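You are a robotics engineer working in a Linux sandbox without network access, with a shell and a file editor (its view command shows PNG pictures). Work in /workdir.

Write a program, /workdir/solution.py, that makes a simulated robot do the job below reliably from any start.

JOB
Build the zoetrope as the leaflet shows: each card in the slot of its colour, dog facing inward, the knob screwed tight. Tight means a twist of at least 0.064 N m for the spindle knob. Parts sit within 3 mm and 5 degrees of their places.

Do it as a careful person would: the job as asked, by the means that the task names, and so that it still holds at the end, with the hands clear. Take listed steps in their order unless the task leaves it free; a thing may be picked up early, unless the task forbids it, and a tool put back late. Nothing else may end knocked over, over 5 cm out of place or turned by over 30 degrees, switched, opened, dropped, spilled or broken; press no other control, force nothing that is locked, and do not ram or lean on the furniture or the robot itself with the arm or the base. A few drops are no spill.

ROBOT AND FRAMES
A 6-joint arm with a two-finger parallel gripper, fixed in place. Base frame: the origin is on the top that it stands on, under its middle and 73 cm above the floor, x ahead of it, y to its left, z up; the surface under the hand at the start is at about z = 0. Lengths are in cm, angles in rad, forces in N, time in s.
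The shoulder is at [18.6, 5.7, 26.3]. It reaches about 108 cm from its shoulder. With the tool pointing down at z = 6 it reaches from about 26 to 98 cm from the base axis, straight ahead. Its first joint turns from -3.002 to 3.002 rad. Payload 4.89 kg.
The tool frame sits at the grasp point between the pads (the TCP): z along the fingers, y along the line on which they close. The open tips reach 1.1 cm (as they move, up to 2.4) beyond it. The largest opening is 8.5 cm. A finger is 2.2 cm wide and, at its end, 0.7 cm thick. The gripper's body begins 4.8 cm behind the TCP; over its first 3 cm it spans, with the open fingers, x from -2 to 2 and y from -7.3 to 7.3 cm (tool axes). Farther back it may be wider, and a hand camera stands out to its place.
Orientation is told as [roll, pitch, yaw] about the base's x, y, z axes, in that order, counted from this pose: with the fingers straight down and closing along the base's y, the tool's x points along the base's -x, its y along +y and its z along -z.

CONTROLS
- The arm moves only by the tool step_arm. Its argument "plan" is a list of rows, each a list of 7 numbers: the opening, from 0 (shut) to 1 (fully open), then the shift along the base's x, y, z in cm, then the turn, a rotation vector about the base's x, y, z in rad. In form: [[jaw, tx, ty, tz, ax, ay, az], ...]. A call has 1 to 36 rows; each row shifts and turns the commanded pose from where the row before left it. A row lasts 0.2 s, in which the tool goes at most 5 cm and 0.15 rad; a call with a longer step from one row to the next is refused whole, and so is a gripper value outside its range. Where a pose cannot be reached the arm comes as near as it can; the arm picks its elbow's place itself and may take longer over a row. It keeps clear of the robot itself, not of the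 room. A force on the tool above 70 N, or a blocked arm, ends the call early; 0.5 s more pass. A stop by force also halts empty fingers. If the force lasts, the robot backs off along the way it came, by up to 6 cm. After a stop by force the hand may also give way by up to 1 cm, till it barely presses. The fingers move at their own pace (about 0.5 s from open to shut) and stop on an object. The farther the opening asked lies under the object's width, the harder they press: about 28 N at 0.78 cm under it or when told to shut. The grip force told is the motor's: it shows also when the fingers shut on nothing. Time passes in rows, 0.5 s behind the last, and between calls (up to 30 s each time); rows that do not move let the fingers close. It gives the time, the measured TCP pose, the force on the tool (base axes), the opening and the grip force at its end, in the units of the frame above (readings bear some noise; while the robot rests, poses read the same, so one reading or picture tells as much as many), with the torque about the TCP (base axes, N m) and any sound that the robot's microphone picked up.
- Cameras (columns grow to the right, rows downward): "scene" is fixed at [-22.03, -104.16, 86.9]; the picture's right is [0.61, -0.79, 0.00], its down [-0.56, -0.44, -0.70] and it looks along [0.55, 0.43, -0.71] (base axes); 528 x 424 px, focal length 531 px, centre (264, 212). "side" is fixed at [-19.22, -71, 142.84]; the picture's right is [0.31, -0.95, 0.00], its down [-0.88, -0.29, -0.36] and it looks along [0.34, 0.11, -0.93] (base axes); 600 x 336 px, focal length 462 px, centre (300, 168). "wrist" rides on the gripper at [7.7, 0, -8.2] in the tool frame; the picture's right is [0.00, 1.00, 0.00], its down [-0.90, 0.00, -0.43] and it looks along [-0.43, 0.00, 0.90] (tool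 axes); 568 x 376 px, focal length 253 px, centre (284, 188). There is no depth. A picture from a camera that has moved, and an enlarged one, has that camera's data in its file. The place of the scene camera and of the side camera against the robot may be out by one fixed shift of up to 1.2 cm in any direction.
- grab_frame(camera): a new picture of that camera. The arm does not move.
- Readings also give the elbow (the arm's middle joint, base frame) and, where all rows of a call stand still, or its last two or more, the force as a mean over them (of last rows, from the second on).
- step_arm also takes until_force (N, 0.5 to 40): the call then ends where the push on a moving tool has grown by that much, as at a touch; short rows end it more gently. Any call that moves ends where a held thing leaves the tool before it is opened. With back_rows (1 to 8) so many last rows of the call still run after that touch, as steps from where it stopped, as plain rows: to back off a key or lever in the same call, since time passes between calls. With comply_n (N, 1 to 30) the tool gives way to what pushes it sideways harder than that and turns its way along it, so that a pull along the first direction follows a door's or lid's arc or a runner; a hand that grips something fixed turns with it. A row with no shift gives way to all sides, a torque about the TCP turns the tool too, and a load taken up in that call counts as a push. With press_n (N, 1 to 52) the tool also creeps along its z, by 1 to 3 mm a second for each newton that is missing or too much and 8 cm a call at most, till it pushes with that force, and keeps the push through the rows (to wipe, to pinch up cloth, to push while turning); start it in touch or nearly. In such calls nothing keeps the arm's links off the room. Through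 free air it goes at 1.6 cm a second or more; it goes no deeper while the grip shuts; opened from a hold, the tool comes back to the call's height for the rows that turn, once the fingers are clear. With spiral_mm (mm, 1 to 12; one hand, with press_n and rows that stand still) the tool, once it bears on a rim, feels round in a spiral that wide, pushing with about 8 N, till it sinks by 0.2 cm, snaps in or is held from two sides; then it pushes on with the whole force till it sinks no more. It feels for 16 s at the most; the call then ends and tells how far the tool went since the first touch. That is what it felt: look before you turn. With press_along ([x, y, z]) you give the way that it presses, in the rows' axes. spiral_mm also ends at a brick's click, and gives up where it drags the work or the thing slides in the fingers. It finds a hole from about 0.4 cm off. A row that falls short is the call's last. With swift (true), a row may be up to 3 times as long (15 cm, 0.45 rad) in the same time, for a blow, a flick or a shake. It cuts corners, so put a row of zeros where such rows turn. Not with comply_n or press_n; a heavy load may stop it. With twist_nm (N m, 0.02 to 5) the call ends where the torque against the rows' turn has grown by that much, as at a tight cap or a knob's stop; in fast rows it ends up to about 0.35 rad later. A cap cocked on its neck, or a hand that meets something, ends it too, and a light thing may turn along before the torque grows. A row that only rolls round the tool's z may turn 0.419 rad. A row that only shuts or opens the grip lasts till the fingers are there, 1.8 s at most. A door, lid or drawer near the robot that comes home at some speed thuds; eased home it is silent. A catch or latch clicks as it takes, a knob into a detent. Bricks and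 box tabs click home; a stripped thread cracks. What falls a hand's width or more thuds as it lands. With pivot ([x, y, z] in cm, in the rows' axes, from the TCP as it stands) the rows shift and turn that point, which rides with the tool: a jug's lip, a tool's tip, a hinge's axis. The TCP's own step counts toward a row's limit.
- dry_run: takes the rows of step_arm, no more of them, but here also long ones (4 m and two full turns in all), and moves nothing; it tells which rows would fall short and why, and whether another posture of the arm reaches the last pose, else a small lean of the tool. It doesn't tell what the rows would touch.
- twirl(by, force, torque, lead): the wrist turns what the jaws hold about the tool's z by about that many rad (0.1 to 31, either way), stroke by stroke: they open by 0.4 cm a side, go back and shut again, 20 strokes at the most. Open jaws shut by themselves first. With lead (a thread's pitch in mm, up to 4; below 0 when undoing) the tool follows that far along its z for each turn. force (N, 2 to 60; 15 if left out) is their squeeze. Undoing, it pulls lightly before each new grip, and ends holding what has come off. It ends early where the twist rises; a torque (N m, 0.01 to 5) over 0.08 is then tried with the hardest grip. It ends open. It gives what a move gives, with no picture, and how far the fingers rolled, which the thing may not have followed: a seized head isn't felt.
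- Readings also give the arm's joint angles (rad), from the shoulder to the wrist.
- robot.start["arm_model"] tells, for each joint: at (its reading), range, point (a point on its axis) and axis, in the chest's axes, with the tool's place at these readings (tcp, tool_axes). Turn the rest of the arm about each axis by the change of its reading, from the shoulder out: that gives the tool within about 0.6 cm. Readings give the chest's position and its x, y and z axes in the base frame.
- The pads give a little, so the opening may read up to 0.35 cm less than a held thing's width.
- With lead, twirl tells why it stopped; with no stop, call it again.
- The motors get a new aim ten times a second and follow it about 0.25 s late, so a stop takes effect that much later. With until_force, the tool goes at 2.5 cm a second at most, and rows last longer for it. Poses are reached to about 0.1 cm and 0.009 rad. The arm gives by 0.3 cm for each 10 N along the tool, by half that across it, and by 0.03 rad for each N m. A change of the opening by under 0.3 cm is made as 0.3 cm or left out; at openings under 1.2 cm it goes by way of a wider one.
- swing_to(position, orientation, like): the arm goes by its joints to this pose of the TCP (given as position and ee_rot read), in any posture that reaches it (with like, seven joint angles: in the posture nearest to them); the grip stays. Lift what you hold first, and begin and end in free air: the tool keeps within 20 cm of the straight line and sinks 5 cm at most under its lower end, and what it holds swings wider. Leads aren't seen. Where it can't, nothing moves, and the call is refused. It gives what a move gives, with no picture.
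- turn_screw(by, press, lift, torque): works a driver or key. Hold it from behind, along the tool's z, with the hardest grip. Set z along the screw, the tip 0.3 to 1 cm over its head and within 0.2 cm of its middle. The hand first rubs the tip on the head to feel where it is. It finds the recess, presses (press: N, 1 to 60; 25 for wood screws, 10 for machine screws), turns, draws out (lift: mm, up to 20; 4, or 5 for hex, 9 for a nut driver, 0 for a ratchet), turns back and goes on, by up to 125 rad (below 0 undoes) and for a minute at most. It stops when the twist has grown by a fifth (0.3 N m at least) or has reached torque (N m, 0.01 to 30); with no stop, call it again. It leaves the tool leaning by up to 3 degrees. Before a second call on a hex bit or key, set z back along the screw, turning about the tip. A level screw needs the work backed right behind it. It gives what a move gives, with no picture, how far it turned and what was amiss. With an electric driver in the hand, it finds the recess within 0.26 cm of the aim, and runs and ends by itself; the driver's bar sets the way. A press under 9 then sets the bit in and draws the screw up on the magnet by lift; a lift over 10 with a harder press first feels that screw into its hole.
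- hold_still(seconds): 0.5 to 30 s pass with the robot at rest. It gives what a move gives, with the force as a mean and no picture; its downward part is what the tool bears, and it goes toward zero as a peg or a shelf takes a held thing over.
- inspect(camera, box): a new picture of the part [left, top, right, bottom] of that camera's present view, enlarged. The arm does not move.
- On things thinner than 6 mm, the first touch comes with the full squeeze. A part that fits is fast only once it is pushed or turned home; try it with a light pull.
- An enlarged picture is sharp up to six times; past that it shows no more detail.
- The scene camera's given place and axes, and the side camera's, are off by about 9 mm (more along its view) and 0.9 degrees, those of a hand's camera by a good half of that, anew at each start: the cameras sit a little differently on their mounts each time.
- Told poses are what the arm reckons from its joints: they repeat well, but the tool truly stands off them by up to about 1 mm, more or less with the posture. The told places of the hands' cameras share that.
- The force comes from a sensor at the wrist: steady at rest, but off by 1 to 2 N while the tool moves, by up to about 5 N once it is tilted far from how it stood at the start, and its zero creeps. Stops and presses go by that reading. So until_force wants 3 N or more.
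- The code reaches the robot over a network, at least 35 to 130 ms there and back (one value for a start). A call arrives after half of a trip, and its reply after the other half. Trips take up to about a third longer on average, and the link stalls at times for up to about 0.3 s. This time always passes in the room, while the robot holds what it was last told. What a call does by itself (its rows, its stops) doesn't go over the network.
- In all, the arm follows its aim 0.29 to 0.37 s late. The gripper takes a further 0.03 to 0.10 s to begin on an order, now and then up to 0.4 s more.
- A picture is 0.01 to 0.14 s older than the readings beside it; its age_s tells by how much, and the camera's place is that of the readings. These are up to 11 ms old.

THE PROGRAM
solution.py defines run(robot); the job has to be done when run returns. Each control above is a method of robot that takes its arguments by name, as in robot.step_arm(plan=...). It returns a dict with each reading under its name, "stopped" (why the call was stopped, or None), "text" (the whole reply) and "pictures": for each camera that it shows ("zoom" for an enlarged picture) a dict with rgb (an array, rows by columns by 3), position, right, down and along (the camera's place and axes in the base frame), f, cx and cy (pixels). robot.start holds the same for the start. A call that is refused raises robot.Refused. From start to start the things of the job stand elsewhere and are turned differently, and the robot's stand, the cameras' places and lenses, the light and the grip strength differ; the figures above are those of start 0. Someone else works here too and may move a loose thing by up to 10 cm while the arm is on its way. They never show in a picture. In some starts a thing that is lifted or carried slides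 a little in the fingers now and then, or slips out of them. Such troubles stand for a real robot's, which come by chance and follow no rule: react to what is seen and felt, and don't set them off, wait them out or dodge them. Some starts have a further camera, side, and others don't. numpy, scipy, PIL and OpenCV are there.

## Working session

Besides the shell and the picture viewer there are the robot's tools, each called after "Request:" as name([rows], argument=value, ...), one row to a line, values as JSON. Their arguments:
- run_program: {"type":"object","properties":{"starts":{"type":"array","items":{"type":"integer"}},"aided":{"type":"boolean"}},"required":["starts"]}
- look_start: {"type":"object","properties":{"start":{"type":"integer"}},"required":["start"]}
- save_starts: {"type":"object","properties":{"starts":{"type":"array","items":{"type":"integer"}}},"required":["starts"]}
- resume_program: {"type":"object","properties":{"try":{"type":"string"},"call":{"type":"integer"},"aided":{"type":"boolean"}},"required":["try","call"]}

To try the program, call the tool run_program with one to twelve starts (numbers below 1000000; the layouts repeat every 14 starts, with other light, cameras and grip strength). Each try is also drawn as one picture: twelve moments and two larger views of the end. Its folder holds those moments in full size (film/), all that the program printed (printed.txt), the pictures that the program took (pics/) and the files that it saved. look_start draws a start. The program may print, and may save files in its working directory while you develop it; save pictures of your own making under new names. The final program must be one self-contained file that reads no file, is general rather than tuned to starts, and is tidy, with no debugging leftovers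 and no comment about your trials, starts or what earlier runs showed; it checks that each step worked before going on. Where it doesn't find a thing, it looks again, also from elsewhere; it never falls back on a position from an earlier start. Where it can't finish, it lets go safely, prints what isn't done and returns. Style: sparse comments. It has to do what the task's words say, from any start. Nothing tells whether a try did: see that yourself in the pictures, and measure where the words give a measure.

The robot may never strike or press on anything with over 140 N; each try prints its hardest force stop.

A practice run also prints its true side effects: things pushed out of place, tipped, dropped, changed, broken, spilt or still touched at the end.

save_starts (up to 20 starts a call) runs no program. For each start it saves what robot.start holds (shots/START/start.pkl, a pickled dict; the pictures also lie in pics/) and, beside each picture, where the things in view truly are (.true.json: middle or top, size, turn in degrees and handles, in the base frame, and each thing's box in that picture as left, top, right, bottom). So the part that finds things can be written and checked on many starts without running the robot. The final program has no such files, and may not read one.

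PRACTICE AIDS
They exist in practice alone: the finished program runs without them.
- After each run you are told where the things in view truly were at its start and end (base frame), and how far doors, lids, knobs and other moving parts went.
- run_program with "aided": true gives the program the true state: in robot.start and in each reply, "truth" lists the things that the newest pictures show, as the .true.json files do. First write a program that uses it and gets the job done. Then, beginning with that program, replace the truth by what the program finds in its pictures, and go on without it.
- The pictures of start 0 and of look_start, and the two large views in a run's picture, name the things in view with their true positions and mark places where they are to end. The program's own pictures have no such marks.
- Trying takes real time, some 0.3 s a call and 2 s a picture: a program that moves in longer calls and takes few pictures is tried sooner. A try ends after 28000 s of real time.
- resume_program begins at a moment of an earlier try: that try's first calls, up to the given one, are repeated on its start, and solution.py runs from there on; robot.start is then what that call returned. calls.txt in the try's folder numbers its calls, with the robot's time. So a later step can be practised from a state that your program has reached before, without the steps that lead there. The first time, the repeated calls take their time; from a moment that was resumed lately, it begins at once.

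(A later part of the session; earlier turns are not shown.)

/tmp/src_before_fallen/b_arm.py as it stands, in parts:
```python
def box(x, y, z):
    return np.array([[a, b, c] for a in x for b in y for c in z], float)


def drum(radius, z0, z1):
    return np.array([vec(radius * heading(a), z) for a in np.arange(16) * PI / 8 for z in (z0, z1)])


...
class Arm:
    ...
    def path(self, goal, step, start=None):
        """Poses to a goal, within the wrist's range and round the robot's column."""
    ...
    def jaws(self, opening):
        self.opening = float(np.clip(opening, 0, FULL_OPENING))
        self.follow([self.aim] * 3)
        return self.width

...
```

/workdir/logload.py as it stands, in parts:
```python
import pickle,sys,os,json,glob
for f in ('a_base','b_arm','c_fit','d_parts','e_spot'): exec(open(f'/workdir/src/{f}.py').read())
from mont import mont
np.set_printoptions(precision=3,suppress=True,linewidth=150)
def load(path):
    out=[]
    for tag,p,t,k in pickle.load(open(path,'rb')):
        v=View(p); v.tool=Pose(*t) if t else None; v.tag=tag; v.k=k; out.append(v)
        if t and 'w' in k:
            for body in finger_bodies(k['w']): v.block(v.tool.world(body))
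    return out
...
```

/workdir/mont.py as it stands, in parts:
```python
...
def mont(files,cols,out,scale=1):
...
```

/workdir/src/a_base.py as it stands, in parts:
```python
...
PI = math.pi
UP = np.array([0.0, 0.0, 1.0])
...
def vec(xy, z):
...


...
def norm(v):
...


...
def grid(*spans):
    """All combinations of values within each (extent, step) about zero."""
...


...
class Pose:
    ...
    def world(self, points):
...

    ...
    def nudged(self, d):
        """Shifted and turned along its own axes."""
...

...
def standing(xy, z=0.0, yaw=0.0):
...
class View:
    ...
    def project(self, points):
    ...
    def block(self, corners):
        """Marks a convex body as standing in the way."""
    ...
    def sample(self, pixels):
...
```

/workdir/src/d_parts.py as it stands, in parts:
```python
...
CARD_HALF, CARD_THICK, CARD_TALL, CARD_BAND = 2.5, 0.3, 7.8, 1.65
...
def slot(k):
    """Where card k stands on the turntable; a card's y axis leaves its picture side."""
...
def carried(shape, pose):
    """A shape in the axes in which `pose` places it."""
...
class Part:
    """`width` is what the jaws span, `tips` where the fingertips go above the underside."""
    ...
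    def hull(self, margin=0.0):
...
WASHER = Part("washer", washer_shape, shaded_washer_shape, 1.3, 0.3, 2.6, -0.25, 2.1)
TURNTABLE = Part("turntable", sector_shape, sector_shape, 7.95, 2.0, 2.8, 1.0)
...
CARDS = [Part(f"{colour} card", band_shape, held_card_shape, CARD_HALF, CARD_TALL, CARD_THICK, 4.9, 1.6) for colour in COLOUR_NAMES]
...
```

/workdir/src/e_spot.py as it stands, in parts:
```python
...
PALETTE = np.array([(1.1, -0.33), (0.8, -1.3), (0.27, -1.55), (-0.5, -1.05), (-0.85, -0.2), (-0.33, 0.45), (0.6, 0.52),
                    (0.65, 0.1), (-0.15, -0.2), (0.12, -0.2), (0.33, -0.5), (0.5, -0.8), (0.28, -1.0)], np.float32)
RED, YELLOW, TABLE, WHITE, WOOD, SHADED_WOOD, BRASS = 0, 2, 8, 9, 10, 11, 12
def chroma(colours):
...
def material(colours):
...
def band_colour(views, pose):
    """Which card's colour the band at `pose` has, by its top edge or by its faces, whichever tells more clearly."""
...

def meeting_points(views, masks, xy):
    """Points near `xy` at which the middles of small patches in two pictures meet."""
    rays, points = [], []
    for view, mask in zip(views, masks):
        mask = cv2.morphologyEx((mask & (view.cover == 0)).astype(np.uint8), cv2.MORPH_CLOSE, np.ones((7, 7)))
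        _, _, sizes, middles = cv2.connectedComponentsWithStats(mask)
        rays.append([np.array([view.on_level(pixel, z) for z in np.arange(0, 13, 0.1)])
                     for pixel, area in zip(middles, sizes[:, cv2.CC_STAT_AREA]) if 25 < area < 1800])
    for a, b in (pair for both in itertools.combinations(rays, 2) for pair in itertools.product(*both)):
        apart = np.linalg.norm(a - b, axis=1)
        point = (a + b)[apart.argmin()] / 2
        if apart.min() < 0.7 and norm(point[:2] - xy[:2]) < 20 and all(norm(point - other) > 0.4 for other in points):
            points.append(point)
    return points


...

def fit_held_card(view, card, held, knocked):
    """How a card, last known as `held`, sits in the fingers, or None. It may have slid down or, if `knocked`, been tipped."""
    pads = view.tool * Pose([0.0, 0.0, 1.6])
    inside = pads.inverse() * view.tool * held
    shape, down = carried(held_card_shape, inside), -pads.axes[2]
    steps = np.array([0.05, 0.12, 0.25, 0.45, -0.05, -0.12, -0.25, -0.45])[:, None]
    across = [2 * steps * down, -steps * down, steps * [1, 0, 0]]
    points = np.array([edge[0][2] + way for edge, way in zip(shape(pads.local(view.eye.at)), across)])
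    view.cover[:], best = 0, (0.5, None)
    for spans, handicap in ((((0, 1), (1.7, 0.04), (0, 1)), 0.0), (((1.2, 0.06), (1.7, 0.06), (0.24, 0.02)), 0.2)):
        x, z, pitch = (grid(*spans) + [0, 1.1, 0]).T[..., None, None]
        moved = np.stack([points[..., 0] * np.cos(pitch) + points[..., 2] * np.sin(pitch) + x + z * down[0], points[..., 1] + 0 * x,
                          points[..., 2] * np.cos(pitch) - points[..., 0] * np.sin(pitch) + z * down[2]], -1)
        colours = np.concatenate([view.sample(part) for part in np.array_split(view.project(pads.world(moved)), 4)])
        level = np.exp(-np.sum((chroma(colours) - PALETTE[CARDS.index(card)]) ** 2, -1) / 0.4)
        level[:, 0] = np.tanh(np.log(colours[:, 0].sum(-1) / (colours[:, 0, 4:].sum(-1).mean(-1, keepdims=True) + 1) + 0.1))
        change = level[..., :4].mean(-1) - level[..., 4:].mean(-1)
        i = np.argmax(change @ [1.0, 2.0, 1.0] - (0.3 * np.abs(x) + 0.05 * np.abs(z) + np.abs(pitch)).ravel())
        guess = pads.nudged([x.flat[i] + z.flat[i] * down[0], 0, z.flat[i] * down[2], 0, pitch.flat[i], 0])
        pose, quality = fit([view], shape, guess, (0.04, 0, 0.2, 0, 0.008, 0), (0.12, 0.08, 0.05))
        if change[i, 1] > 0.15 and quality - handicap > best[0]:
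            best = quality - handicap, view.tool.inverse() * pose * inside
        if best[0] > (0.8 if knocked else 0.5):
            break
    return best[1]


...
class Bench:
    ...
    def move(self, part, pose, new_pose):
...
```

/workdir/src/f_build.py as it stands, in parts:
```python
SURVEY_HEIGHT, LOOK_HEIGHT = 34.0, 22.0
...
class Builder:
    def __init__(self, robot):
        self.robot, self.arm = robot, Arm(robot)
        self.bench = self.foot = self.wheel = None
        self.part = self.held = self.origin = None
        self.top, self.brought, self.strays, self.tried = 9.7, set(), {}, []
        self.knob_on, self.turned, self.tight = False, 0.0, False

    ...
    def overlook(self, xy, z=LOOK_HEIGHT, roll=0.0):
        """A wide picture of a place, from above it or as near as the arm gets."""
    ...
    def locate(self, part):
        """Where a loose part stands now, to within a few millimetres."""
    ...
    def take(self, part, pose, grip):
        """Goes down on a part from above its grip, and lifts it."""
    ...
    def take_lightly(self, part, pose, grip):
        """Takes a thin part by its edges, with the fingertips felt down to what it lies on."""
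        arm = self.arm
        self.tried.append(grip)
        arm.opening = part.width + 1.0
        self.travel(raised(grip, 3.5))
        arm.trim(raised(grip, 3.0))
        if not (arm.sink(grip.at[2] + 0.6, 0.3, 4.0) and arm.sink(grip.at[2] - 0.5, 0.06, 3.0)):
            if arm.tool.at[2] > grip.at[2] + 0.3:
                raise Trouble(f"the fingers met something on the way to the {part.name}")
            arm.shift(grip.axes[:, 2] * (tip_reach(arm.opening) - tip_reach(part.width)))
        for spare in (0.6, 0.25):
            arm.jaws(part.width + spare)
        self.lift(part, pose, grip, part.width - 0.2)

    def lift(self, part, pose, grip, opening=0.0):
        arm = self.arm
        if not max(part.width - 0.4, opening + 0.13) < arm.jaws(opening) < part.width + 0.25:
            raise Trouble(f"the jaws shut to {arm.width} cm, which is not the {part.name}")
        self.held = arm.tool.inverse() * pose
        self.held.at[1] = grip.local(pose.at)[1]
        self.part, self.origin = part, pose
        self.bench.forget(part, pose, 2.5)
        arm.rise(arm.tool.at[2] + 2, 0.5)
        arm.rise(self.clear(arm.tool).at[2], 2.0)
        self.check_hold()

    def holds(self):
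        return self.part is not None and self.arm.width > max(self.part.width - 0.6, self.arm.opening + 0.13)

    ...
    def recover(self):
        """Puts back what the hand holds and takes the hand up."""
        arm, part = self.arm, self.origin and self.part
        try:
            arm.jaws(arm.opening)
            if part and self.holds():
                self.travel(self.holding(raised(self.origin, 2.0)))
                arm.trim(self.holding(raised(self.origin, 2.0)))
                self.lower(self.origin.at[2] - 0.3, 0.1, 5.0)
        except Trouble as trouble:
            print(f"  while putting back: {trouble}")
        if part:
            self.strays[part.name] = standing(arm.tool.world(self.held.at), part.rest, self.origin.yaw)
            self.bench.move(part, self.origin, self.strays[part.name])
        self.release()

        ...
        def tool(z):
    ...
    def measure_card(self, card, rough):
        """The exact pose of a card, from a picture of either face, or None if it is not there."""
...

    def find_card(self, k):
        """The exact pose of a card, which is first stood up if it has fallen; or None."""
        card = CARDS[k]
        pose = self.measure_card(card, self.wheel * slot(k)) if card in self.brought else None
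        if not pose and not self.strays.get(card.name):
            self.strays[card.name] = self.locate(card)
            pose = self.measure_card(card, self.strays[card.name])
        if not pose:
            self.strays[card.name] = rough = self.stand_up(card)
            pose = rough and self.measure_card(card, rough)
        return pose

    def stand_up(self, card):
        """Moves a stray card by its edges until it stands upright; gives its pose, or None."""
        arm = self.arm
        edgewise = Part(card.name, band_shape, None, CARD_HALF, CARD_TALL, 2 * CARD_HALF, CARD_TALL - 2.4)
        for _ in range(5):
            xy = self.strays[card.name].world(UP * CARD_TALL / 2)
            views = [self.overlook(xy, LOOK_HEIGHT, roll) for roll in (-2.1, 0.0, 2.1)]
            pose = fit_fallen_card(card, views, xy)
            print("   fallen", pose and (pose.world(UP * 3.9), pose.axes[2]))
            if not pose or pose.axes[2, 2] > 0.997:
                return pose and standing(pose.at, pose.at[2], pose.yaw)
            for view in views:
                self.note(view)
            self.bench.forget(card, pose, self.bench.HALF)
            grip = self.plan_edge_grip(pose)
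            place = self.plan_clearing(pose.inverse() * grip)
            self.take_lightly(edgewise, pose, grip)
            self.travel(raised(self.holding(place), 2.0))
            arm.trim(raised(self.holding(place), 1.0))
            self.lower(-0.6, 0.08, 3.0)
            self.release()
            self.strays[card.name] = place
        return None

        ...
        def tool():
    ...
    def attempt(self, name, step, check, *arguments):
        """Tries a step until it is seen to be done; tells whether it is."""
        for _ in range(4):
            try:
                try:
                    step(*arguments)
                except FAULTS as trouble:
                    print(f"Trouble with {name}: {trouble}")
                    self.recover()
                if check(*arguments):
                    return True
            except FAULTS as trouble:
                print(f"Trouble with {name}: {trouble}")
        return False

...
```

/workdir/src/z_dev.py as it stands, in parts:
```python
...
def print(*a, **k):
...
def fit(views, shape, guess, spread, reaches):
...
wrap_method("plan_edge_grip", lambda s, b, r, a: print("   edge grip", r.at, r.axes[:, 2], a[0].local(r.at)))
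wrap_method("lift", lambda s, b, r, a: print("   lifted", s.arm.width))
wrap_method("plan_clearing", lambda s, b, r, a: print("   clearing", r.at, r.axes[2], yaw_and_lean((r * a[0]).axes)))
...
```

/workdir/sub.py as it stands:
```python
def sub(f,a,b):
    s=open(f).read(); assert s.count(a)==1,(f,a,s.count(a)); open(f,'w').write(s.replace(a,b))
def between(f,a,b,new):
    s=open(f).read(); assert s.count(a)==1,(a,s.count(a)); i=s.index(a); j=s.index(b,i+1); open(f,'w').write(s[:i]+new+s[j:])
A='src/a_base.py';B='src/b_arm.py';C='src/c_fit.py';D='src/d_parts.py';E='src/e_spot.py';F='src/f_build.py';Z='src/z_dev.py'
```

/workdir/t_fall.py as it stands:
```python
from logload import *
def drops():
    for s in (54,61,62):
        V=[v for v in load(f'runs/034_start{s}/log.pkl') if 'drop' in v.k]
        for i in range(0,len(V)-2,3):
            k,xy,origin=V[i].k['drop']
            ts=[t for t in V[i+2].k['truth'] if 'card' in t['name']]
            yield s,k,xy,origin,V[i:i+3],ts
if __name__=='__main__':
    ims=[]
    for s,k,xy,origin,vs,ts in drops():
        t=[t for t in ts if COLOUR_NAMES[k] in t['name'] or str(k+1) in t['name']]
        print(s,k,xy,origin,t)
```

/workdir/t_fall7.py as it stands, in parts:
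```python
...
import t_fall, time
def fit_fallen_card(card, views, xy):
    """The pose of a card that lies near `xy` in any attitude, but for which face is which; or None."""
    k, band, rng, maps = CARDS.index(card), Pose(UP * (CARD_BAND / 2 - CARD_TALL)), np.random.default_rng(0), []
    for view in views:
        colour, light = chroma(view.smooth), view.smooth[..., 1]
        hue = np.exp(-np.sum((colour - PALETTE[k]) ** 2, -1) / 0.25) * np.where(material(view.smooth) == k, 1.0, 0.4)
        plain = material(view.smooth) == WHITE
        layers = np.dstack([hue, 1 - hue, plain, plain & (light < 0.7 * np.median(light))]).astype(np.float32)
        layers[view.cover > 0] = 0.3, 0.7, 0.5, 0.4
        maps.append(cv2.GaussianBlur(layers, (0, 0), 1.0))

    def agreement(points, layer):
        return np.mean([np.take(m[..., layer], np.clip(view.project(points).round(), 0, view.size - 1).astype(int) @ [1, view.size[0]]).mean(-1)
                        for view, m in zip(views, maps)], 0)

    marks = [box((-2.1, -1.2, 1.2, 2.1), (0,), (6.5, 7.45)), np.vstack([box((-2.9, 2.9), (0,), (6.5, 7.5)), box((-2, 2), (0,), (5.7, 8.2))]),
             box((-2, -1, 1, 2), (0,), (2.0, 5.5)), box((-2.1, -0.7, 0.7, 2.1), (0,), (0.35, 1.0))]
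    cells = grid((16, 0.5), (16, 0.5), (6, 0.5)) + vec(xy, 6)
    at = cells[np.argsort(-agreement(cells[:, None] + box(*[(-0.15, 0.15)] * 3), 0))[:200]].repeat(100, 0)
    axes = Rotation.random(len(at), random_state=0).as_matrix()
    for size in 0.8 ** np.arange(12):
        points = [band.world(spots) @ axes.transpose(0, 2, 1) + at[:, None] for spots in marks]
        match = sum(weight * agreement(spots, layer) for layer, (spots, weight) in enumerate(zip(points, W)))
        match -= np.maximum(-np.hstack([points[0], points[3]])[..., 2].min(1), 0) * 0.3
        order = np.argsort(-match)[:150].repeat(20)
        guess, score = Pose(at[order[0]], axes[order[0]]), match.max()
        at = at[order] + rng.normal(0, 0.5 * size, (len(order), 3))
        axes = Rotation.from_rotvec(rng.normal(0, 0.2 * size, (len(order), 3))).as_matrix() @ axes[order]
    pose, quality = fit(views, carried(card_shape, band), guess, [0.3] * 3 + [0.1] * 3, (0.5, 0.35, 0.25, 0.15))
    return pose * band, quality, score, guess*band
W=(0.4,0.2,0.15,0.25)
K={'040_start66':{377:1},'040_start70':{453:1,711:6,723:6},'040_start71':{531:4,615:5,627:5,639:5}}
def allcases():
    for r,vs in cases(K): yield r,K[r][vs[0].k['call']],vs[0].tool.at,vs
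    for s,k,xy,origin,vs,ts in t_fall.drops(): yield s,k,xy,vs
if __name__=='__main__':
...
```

```bash
cd /workdir; cat > t_fall8.py <<'EOF'
from t_fall7 import *
cols=np.array([(0,0,255),(0,140,255),(0,255,255),(0,200,0),(200,200,0),(255,0,0),(200,0,160),(200,120,255),(60,80,60),(255,255,255),(90,140,190),(50,90,140),(30,170,200)],np.uint8)
ims=[]
for i,(r,k,xy,vs) in enumerate(allcases()):
    if i in (0,2,5):
        p={0:[31.4,-54.4,0.2],2:[34.8,-67.1,2.5],5:[32.7,-58.2,2.0]}[i]
        for v in vs:
            c=v.project(np.array(p)).round().astype(int)
            if i==0: print(v.sample(v.project(np.array([p,[28.7,-52.9,.3]]))),chroma(v.sample(v.project(np.array([p,[28.7,-52.9,.3]])))))
            for im in (np.clip(v.rgb[...,::-1]*1.6,0,255).astype(np.uint8),cols[material(v.smooth)]):
                ims.append(cv2.resize(cv2.copyMakeBorder(im,65,65,65,65,cv2.BORDER_CONSTANT)[c[1]:c[1]+130,c[0]:c[0]+130],None,fx=2,fy=2,interpolation=0))
mont(ims,6,'/tmp/a.png')
EOF
python t_fall8.py
```

```text
[[ 29.658  26.646  25.505]
 [146.379  72.307  24.899]] [[ 0.094 -0.038]
 [ 0.678 -0.971]]
[[ 32.207  28.392  27.574]
 [149.541  71.576  23.602]] [[ 0.111 -0.026]
 [ 0.709 -1.007]]
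[[ 35.45   31.493  30.563]
 [148.141  72.275  24.933]] [[ 0.106 -0.027]
 [ 0.69  -0.969]]
```

View /tmp/a.png

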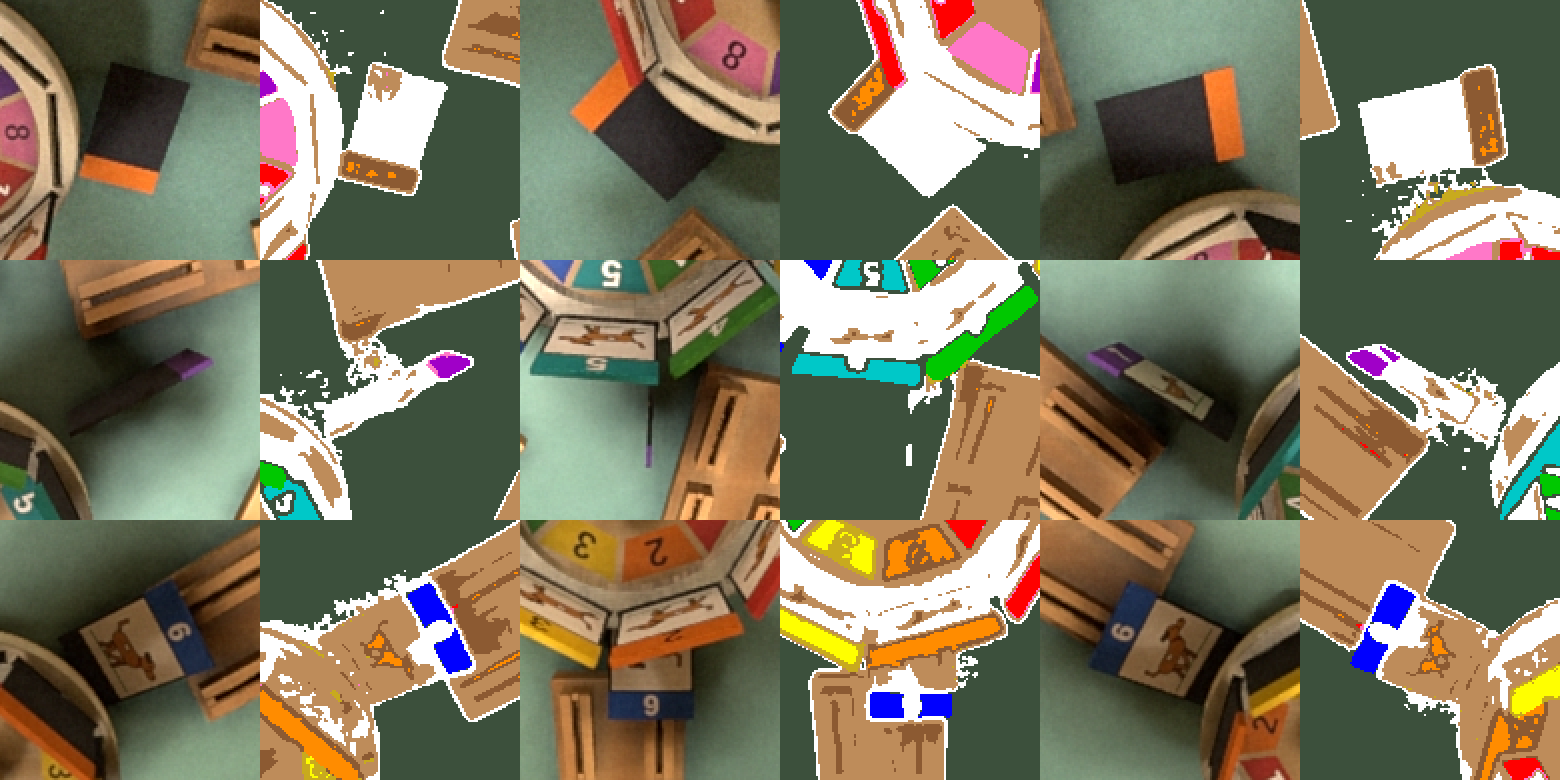

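```bash
cd /workdir; python - <<'EOF'
s=open('t_fall7.py').read()
i=s.index('def fit_fallen_card'); j=s.index("W=(0.4")
s=s[:i]+'''def fit_fallen_card(card, views, xy):
    """The pose of a card that lies near `xy` in any attitude, but for which face is which; or None."""
    k, band, rng, maps = CARDS.index(card), Pose(UP * (CARD_BAND / 2 - CARD_TALL)), np.random.default_rng(0), []
    for view in views:
        kind, light = material(view.smooth), view.smooth[..., 1]
        hue = np.exp(-np.sum((chroma(view.smooth) - PALETTE[k]) ** 2, -1) / 0.25) * np.where(kind == k, 1.0, 0.7)
        plain = np.isin(kind, (WHITE, WOOD))
        layers = np.dstack([hue, 1 - hue, plain, plain & (light < 0.6 * np.median(light))]).astype(np.float32)
        layers[view.cover > 0] = 0.3, 0.7, 0.5, 0.4
        maps.append(cv2.GaussianBlur(layers, (0, 0), 1.0))

    def agreement(points, layer):
        return np.mean([np.take(m[..., layer], np.clip(view.project(points).round(), 0, view.size - 1).astype(int) @ [1, view.size[0]]).mean(-1)
                        for view, m in zip(views, maps)], 0)

    marks = [box((-2.1, -1.2, 1.2, 2.1), (0,), (6.5, 7.45)), np.vstack([box((-2.9, 2.9), (0,), (6.5, 7.5)), box((-2, 2), (0,), (5.7, 8.2))]),
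             box((-2, -1, 1, 2), (0,), (2.0, 5.5)), box((-2.1, -0.7, 0.7, 2.1), (0,), (0.35, 1.0))]
    cells, fits = grid((16, 0.5), (16, 0.5), (6, 0.5)) + vec(xy, 6), []
    cells = cells[np.argsort(-agreement(cells[:, None] + box(*[(-0.15, 0.15)] * 3), 0))[:150]].repeat(100, 0)
    for tilts in ((0.0, 0.05), (0.1, 0.45), (0.5, 1.2), (1.2, 1.6), (1.5, 2.1)):
        at, angles = cells, rng.uniform((0, tilts[0], 0), (2 * PI, tilts[1], PI), cells.shape)
        for size in 0.75 ** np.arange(9):
            axes = Rotation.from_euler("ZXZ", angles).as_matrix()
            points = [band.world(spots) @ axes.transpose(0, 2, 1) + at[:, None] for spots in marks]
            match = sum(weight * agreement(spots, layer) for layer, (spots, weight) in enumerate(zip(points, W)))
            match -= 0.3 * np.maximum(-np.hstack(points[::3])[..., 2].min(1), 0)
            order = np.argsort(-match)[:100].repeat(20)
            guess = Pose(at[order[0]], axes[order[0]])
            at, angles = (values[order] + rng.normal(0, spread * size, (len(order), 3)) for values, spread in ((at, 0.5), (angles, 0.15)))
            angles[:, 1] = np.clip(angles[:, 1], *tilts)
        pose, quality = fit(views, carried(card_shape, band), guess, [0.3] * 3 + [0.1] * 3, (0.5, 0.35, 0.25, 0.15))
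        fits.append((pose * band, quality, match.max(), guess * band))
    fits.sort(key=lambda f:-f[1]-f[2]); 
    return fits[0]
'''+s[j:]
open('t_fall7.py','w').write(s)
EOF
python t_fall7.py
```

```text
040_start66 1 1.2s q=0.90 sc=0.72 True err [-0.1  -0.02 -0.08] [-0.1  0.   0.2] tilt 89 90 xz 0.01
040_start70 1 1.2s q=0.67 sc=0.81 True err [ 0.08 -0.04  0.05] [-0.2 -0.1  0.2] tilt 1 2 xz -0.01
040_start70 6 1.1s q=0.66 sc=0.72 False err [-0.05 -0.05  0.06] [ 0.1 -0.1  0. ] tilt 90 90 xz 1.0
040_start70 6 1.2s q=0.62 sc=0.72 False err [-0.02 -0.11 -0.02] [ 0.1 -0.2  0. ] tilt 90 90 xz 1.0
040_start71 4 1.2s q=0.74 sc=0.72 True err [ 0.07 -0.04  0.1 ] [-0.   0.4 -0. ] tilt 2 2 xz -0.01
040_start71 5 1.2s q=0.77 sc=0.81 True err [-0.    0.27  0.89] [0.1 0.3 1. ] tilt 79 62 xz -0.01
040_start71 5 1.2s q=0.71 sc=0.85 True err [0.03 0.25 0.67] [0.1 0.1 0.1] tilt 75 62 xz 0.01
040_start71 5 1.2s q=0.71 sc=0.86 True err [0.1  0.18 0.34] [ 0.2 -0.  -0.1] tilt 70 62 xz -0.01
54 0 1.1s q=0.81 sc=0.93 True err [-0.03 -0.05  0.08] [-0.1 -0.   0.2] tilt 89 90 xz 0.71
54 1 1.2s q=0.65 sc=0.78 True err [0.01 0.   0.03] [-0.1 -0.  -0. ] tilt 0 0 xz 0.0
54 2 1.2s q=0.79 sc=0.94 True err [-0.01 -0.05 -0.06] [-0. -0.  0.] tilt 42 42 xz 0.03
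54 3 1.2s q=0.63 sc=0.91 True err [-0.04 -0.18  0.29] [0.2 0.  0.1] tilt 90 90 xz 0.7
61 0 1.2s q=0.91 sc=0.89 True err [ 0.01 -0.01 -0.06] [-0.1  0.  -0.2] tilt 59 59 xz 0.48
61 1 1.2s q=0.66 sc=0.92 True err [-0.08  0.03 -0.1 ] [-0.1 -0.  -0. ] tilt 41 42 xz 0.03
61 2 1.2s q=0.71 sc=0.73 True err [-0.04  0.02  0.03] [-0.1 -0.1 -0.2] tilt 0 0 xz -0.0
61 3 1.2s q=0.69 sc=0.94 True err [ 0.   -0.02  0.03] [-0.   0.   0.3] tilt 90 90 xz 0.72
61 4 1.2s q=0.69 sc=0.68 True err [-0.04 -0.01  0.03] [-0.  -0.1  0.1] tilt 0 0 xz -0.0
61 6 1.2s q=0.91 sc=0.98 True err [ 0.05 -0.01 -0.01] [ 0.  -0.1  0.2] tilt 99 99 xz 0.03
61 7 1.2s q=0.74 sc=0.95 True err [ 0.01 -0.01 -0.19] [ 0.1  0.1 -0. ] tilt 117 117 xz 0.04
62 0 1.2s q=0.86 sc=0.97 True err [-0.01 -0.05 -0.08] [-0.  -0.1  0.1] tilt 99 99 xz 0.08
62 1 1.2s q=0.70 sc=0.73 True err [ 0.07 -0.    0.07] [-0.  -0.1  0.2] tilt 15 16 xz 0.26
62 3 1.2s q=0.65 sc=0.84 True err [ 0.16 -0.06  0.08] [ 0. -0. -0.] tilt 1 2 xz -0.0
62 5 1.3s q=0.67 sc=0.82 True err [ 0.   -0.04 -0.01] [ 0.  -0.   0.2] tilt 17 18 xz 0.0
62 6 1.2s q=0.91 sc=0.97 True err [-0.08 -0.05 -0.15] [-0.1 -0.  -0.1] tilt 90 90 xz 0.0
62 7 1.3s q=0.67 sc=0.83 True err [ 0.01 -0.02  0.08] [-0.   0.4 -0.1] tilt 1 1 xz -0.01
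```

```bash
cd /workdir; python - <<'EOF'
from sub import *
between(E,'def meeting_points(','def fit_held_card(','''def card_signs(view, card):
    """Maps of where a picture has the band's colour, has not, is plain, and is plain and dark."""
    k, kind, light = CARDS.index(card), material(view.smooth), view.smooth[..., 1]
    hue = np.exp(-np.sum((chroma(view.smooth) - PALETTE[k]) ** 2, -1) / 0.25) * np.where(kind == k, 1.0, 0.7)
    plain = np.isin(kind, (WHITE, WOOD))
    signs = np.dstack([hue, 1 - hue, plain, plain & (light < 0.6 * np.median(light))]).astype(np.float32)
    signs[view.cover > 0] = 0.3, 0.7, 0.5, 0.4
    return cv2.GaussianBlur(signs, (0, 0), 1.0).reshape(-1, 4)


def fit_fallen_card(card, views, xy):
    """The pose of a card that lies near `xy` in any attitude, but for which face is which; or None."""
    def agreement(points, sign):
        pixels = [np.clip(view.project(points).round(), 0, view.size - 1).astype(int) @ [1, view.size[0]] for view in views]
        return np.mean([layers[where, sign].mean(-1) for layers, where in zip(signs, pixels)], 0)

    signs, band = [card_signs(view, card) for view in views], Pose(UP * (CARD_BAND / 2 - CARD_TALL))
    round_band = np.vstack([box((-2.9, 2.9), (0,), (6.5, 7.5)), box((-2, 2), (0,), (5.7, 8.2))])
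    marks = (box((-2.1, -1.2, 1.2, 2.1), (0,), (6.5, 7.45)), round_band,
             box((-2, -1, 1, 2), (0,), (2.0, 5.5)), box((-2.1, -0.7, 0.7, 2.1), (0,), (0.35, 1.0)))
    cells = grid((16, 0.5), (16, 0.5), (6, 0.5)) + vec(xy, 6)
    cells = cells[np.argsort(-agreement(cells[:, None] + box(*[(-0.15, 0.15)] * 3), 0))[:150]].repeat(100, 0)
    best, rng = (1.2, None), np.random.default_rng(0)
    for tilts in ((0.0, 0.05), (0.1, 0.45), (0.5, 1.2), (1.2, 1.6), (1.5, 2.1)):
        at, angles = cells, rng.uniform((0, tilts[0], 0), (2 * PI, tilts[1], PI), cells.shape)
        for size in 0.75 ** np.arange(9):
            axes = Rotation.from_euler("ZXZ", angles).as_matrix()
            points = [band.world(spots) @ axes.transpose(0, 2, 1) + at[:, None] for spots in marks]
            match = sum(weight * agreement(points[sign], sign) for sign, weight in enumerate((0.4, 0.2, 0.15, 0.25)))
            match -= 0.3 * np.maximum(-np.hstack(points[::3])[..., 2].min(1), 0)
            order = np.argsort(-match)[:100].repeat(20)
            guess = Pose(at[order[0]], axes[order[0]])
            at = rng.normal(at[order], 0.5 * size)
            angles = np.clip(rng.normal(angles[order], 0.15 * size), (-np.inf, tilts[0], -np.inf), (np.inf, tilts[1], np.inf))
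        pose, quality = fit(views, carried(card_shape, band), guess, [0.3] * 3 + [0.1] * 3, (0.5, 0.35, 0.25, 0.15))
        up = pose.axes[2] * (np.abs(pose.axes[2]) > 0.06)
        pose = pose.nudged([0, 0, 0, *np.cross(up, pose.axes[2])]) * band
        if quality + match.max() > best[0] and band_colour(views, pose) == CARDS.index(card):
            best = quality + match.max(), pose
    return best[1]


''')
between(F,'''    def find_card(self, k):''','''            print("   fallen"''','''    def find_card(self, k):
        """The exact pose of a card, which is first stood up if it has fallen; or None."""
        card = CARDS[k]
        pose = self.measure_card(card, self.wheel * slot(k)) if card in self.brought else None
        if not pose and not self.stray:
            rough = self.locate(card)
            pose = self.measure_card(card, rough)
            self.stray = None if pose else rough
        if not pose:
            self.stray = self.stand_up(card)
            pose = self.stray and self.measure_card(card, self.stray)
        return pose

    def stand_up(self, card):
        """Moves a stray card by its edges until it stands upright; gives its pose, or None."""
        arm = self.arm
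        edgewise = Part(card.name, band_shape, None, CARD_HALF, CARD_TALL, 2 * CARD_HALF, CARD_TALL - 2.4)
        for _ in range(6):
            xy = self.stray.world(UP * CARD_TALL / 2)
            views = [self.overlook(xy, LOOK_HEIGHT, roll) for roll in (-2.1, 0.0, 2.1)]
            for view in views:
                view.block(self.wheel.world(TURNTABLE.hull()))
            pose = fit_fallen_card(card, views, xy)
''')
sub(F,"            self.strays[card.name] = place\n","            self.stray = place\n")
sub(F,'''            self.strays[part.name] = standing(arm.tool.world(self.held.at), part.rest, self.origin.yaw)
            self.bench.move(part, self.origin, self.strays[part.name])
''','''            self.stray = standing(arm.tool.world(self.held.at), part.rest, self.origin.yaw)
            self.bench.move(part, self.origin, self.stray)
''')
sub(F,"self.top, self.brought, self.strays, self.tried = 9.7, set(), {}, []","self.top, self.brought, self.stray, self.tried = 9.7, set(), None, []")
sub(F,'''tells whether it is."""
        for _ in range(4):
''','''tells whether it is."""
        self.stray, self.tried = None, []
        for _ in range(5):
''')
sub(F,"        self.lift(part, pose, grip, part.width - 0.2)","        self.lift(part, pose, grip, 0.0 if part is WASHER else part.width - 0.2)")
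sub(F,"max(part.width - 0.4, opening + 0.13) < arm.jaws(opening)","max(part.width - 0.4, 0.15) < arm.jaws(opening)")
sub(F,"        return self.part is not None and self.arm.width > max(self.part.width - 0.6, self.arm.opening + 0.13)",
 "        return self.part is not None and self.arm.width > max(self.part.width - 0.6, 0.15) and self.arm.reply[\"finger_force\"] > 4")
sub(Z,'print("   lifted", s.arm.width)','print("   lifted", s.arm.width, s.arm.reply["finger_force"])')
EOF
grep -n "finger_force" -r runs/040_start70/printed.txt | head -2
python - <<'EOF'
import os; os.chdir('/workdir'); import sys; sys.path.insert(0,'.')
import t_fall7, logload
from logload import *
bad=0
for r,k,xy,vs in t_fall7.allcases():
    T=vs[2].k['truth']; w=[t for t in T if 'turntable' in t['name']]
    for v in vs:
        if w: v.block(standing(w[0]['centre'],4.1).world(drum(8.0,0,2.0)))
    out=[]
    for kk in (k,(k+1)%8,(k-1)%8):
        pose=logload.fit_fallen_card(CARDS[kk],vs,xy)
        if pose:
            mid=pose.world(UP*3.9); t=min([t for t in T if 'picture' in t['name']],key=lambda t:norm(mid-t['centre'])); out.append((kk,round(norm(mid-t['centre']),2),t['centre']))
        else: out.append((kk,None))
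    print(r,out)
EOF
```

```text
040_start66 [(1, 0.11, [31.4, -54.4, 0.2]), (2, None), (0, 0.14, [29.9, -47.7, 8.6])]
040_start70 [(1, 0.16, [39.7, -68.7, 5.5]), (2, None), (0, None)]
040_start70 [(6, None), (7, None), (5, 0.06, [26.4, -60.7, 8.6])]
040_start70 [(6, None), (7, None), (5, 0.11, [26.4, -60.7, 8.6])]
040_start71 [(4, 0.11, [22.8, -26.0, 5.5]), (5, None), (3, None)]
040_start71 [(5, 0.93, [32.7, -58.2, 2.0]), (6, 0.09, [31.3, -72.2, 5.5]), (4, 0.06, [22.9, -46.4, 8.6])]
040_start71 [(5, 0.71, [32.7, -58.2, 2.0]), (6, 0.06, [31.3, -72.2, 5.5]), (4, 0.07, [22.9, -46.4, 8.6])]
040_start71 [(5, 0.4, [32.7, -58.2, 2.0]), (6, 0.18, [31.3, -72.2, 5.5]), (4, 0.1, [22.9, -46.4, 8.6])]
54 [(0, 0.14, [48.9, -15.4, 1.8]), (1, None), (7, 0.11, [45.3, -9.7, 5.5])]
54 [(1, 0.03, [67.2, -25.0, 6.9]), (2, None), (0, None)]
54 [(2, 0.1, [37.0, -10.1, 5.8]), (3, None), (1, None)]
54 [(3, 0.33, [72.0, -25.3, 3.3]), (4, None), (2, None)]
61 [(0, 0.06, [24.6, -47.7, 3.3]), (1, None), (7, 0.14, [34.3, -43.1, 5.5])]
61 [(1, 0.14, [32.4, -69.8, 5.8]), (2, None), (0, None)]
61 [(2, 0.05, [34.4, -35.5, 6.9]), (3, None), (1, None)]
61 [(3, 0.04, [30.8, -71.4, 4.9]), (4, None), (2, None)]
61 [(4, 0.04, [25.4, -40.0, 3.9]), (5, None), (3, None)]
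61 [(6, 0.04, [24.7, -83.3, 0.8]), (7, None), (5, None)]
61 [(7, 0.19, [37.6, -43.8, 2.0]), (0, 0.34, [24.6, -47.7, 3.3]), (6, None)]
62 [(0, 0.09, [24.4, -47.7, 1.0]), (1, None), (7, 0.18, [29.9, -41.6, 5.5])]
62 [(1, 0.09, [34.3, -77.1, 6.0]), (2, None), (0, None)]
62 [(3, 0.15, [38.8, -84.3, 6.9]), (4, None), (2, None)]
62 [(5, 0.03, [35.8, -77.3, 5.4]), (6, 0.04, [33.9, -84.5, 5.5]), (4, None)]
62 [(6, 0.19, [25.3, -80.7, 0.2]), (7, None), (5, 0.14, [41.6, -77.2, 2.3])]
62 [(7, 0.08, [31.3, -44.1, 3.9]), (0, 0.14, [24.4, -47.7, 1.0]), (6, None)]
```

```bash
cd /workdir; cat mk.sh; wc -l src/*.py; ls runs | tail -20
```

```text
#!/bin/bash
cd /workdir; cat src/a_base.py src/b_arm.py src/c_fit.py src/d_parts.py src/e_spot.py src/f_build.py > solution.py
[ "$1" = final ] || cat src/z_dev.py >> solution.py
python -c "import ast;ast.parse(open('solution.py').read())"; python -m pyflakes solution.py 2>/dev/null | head
   150 src/a_base.py
   177 src/b_arm.py
   128 src/c_fit.py
   122 src/d_parts.py
   368 src/e_spot.py
   779 src/f_build.py
    69 src/x_data.py
    22 src/x_drop.py
    31 src/x_drop2.py
    45 src/x_geo.py
   106 src/x_phys.py
    31 src/x_probe.py
    21 src/x_t.py
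    25 src/x_tight.py
    83 src/z_dev.py
  2157 total
034_start61
034_start62
035_start54
036_start54
037_start54
038_start54
039_start1
039_start2
039_start3
039_start4
039_start6
039_start7
039_start8
039_start9
040_start66
040_start67
040_start68
040_start69
040_start70
040_start71
```

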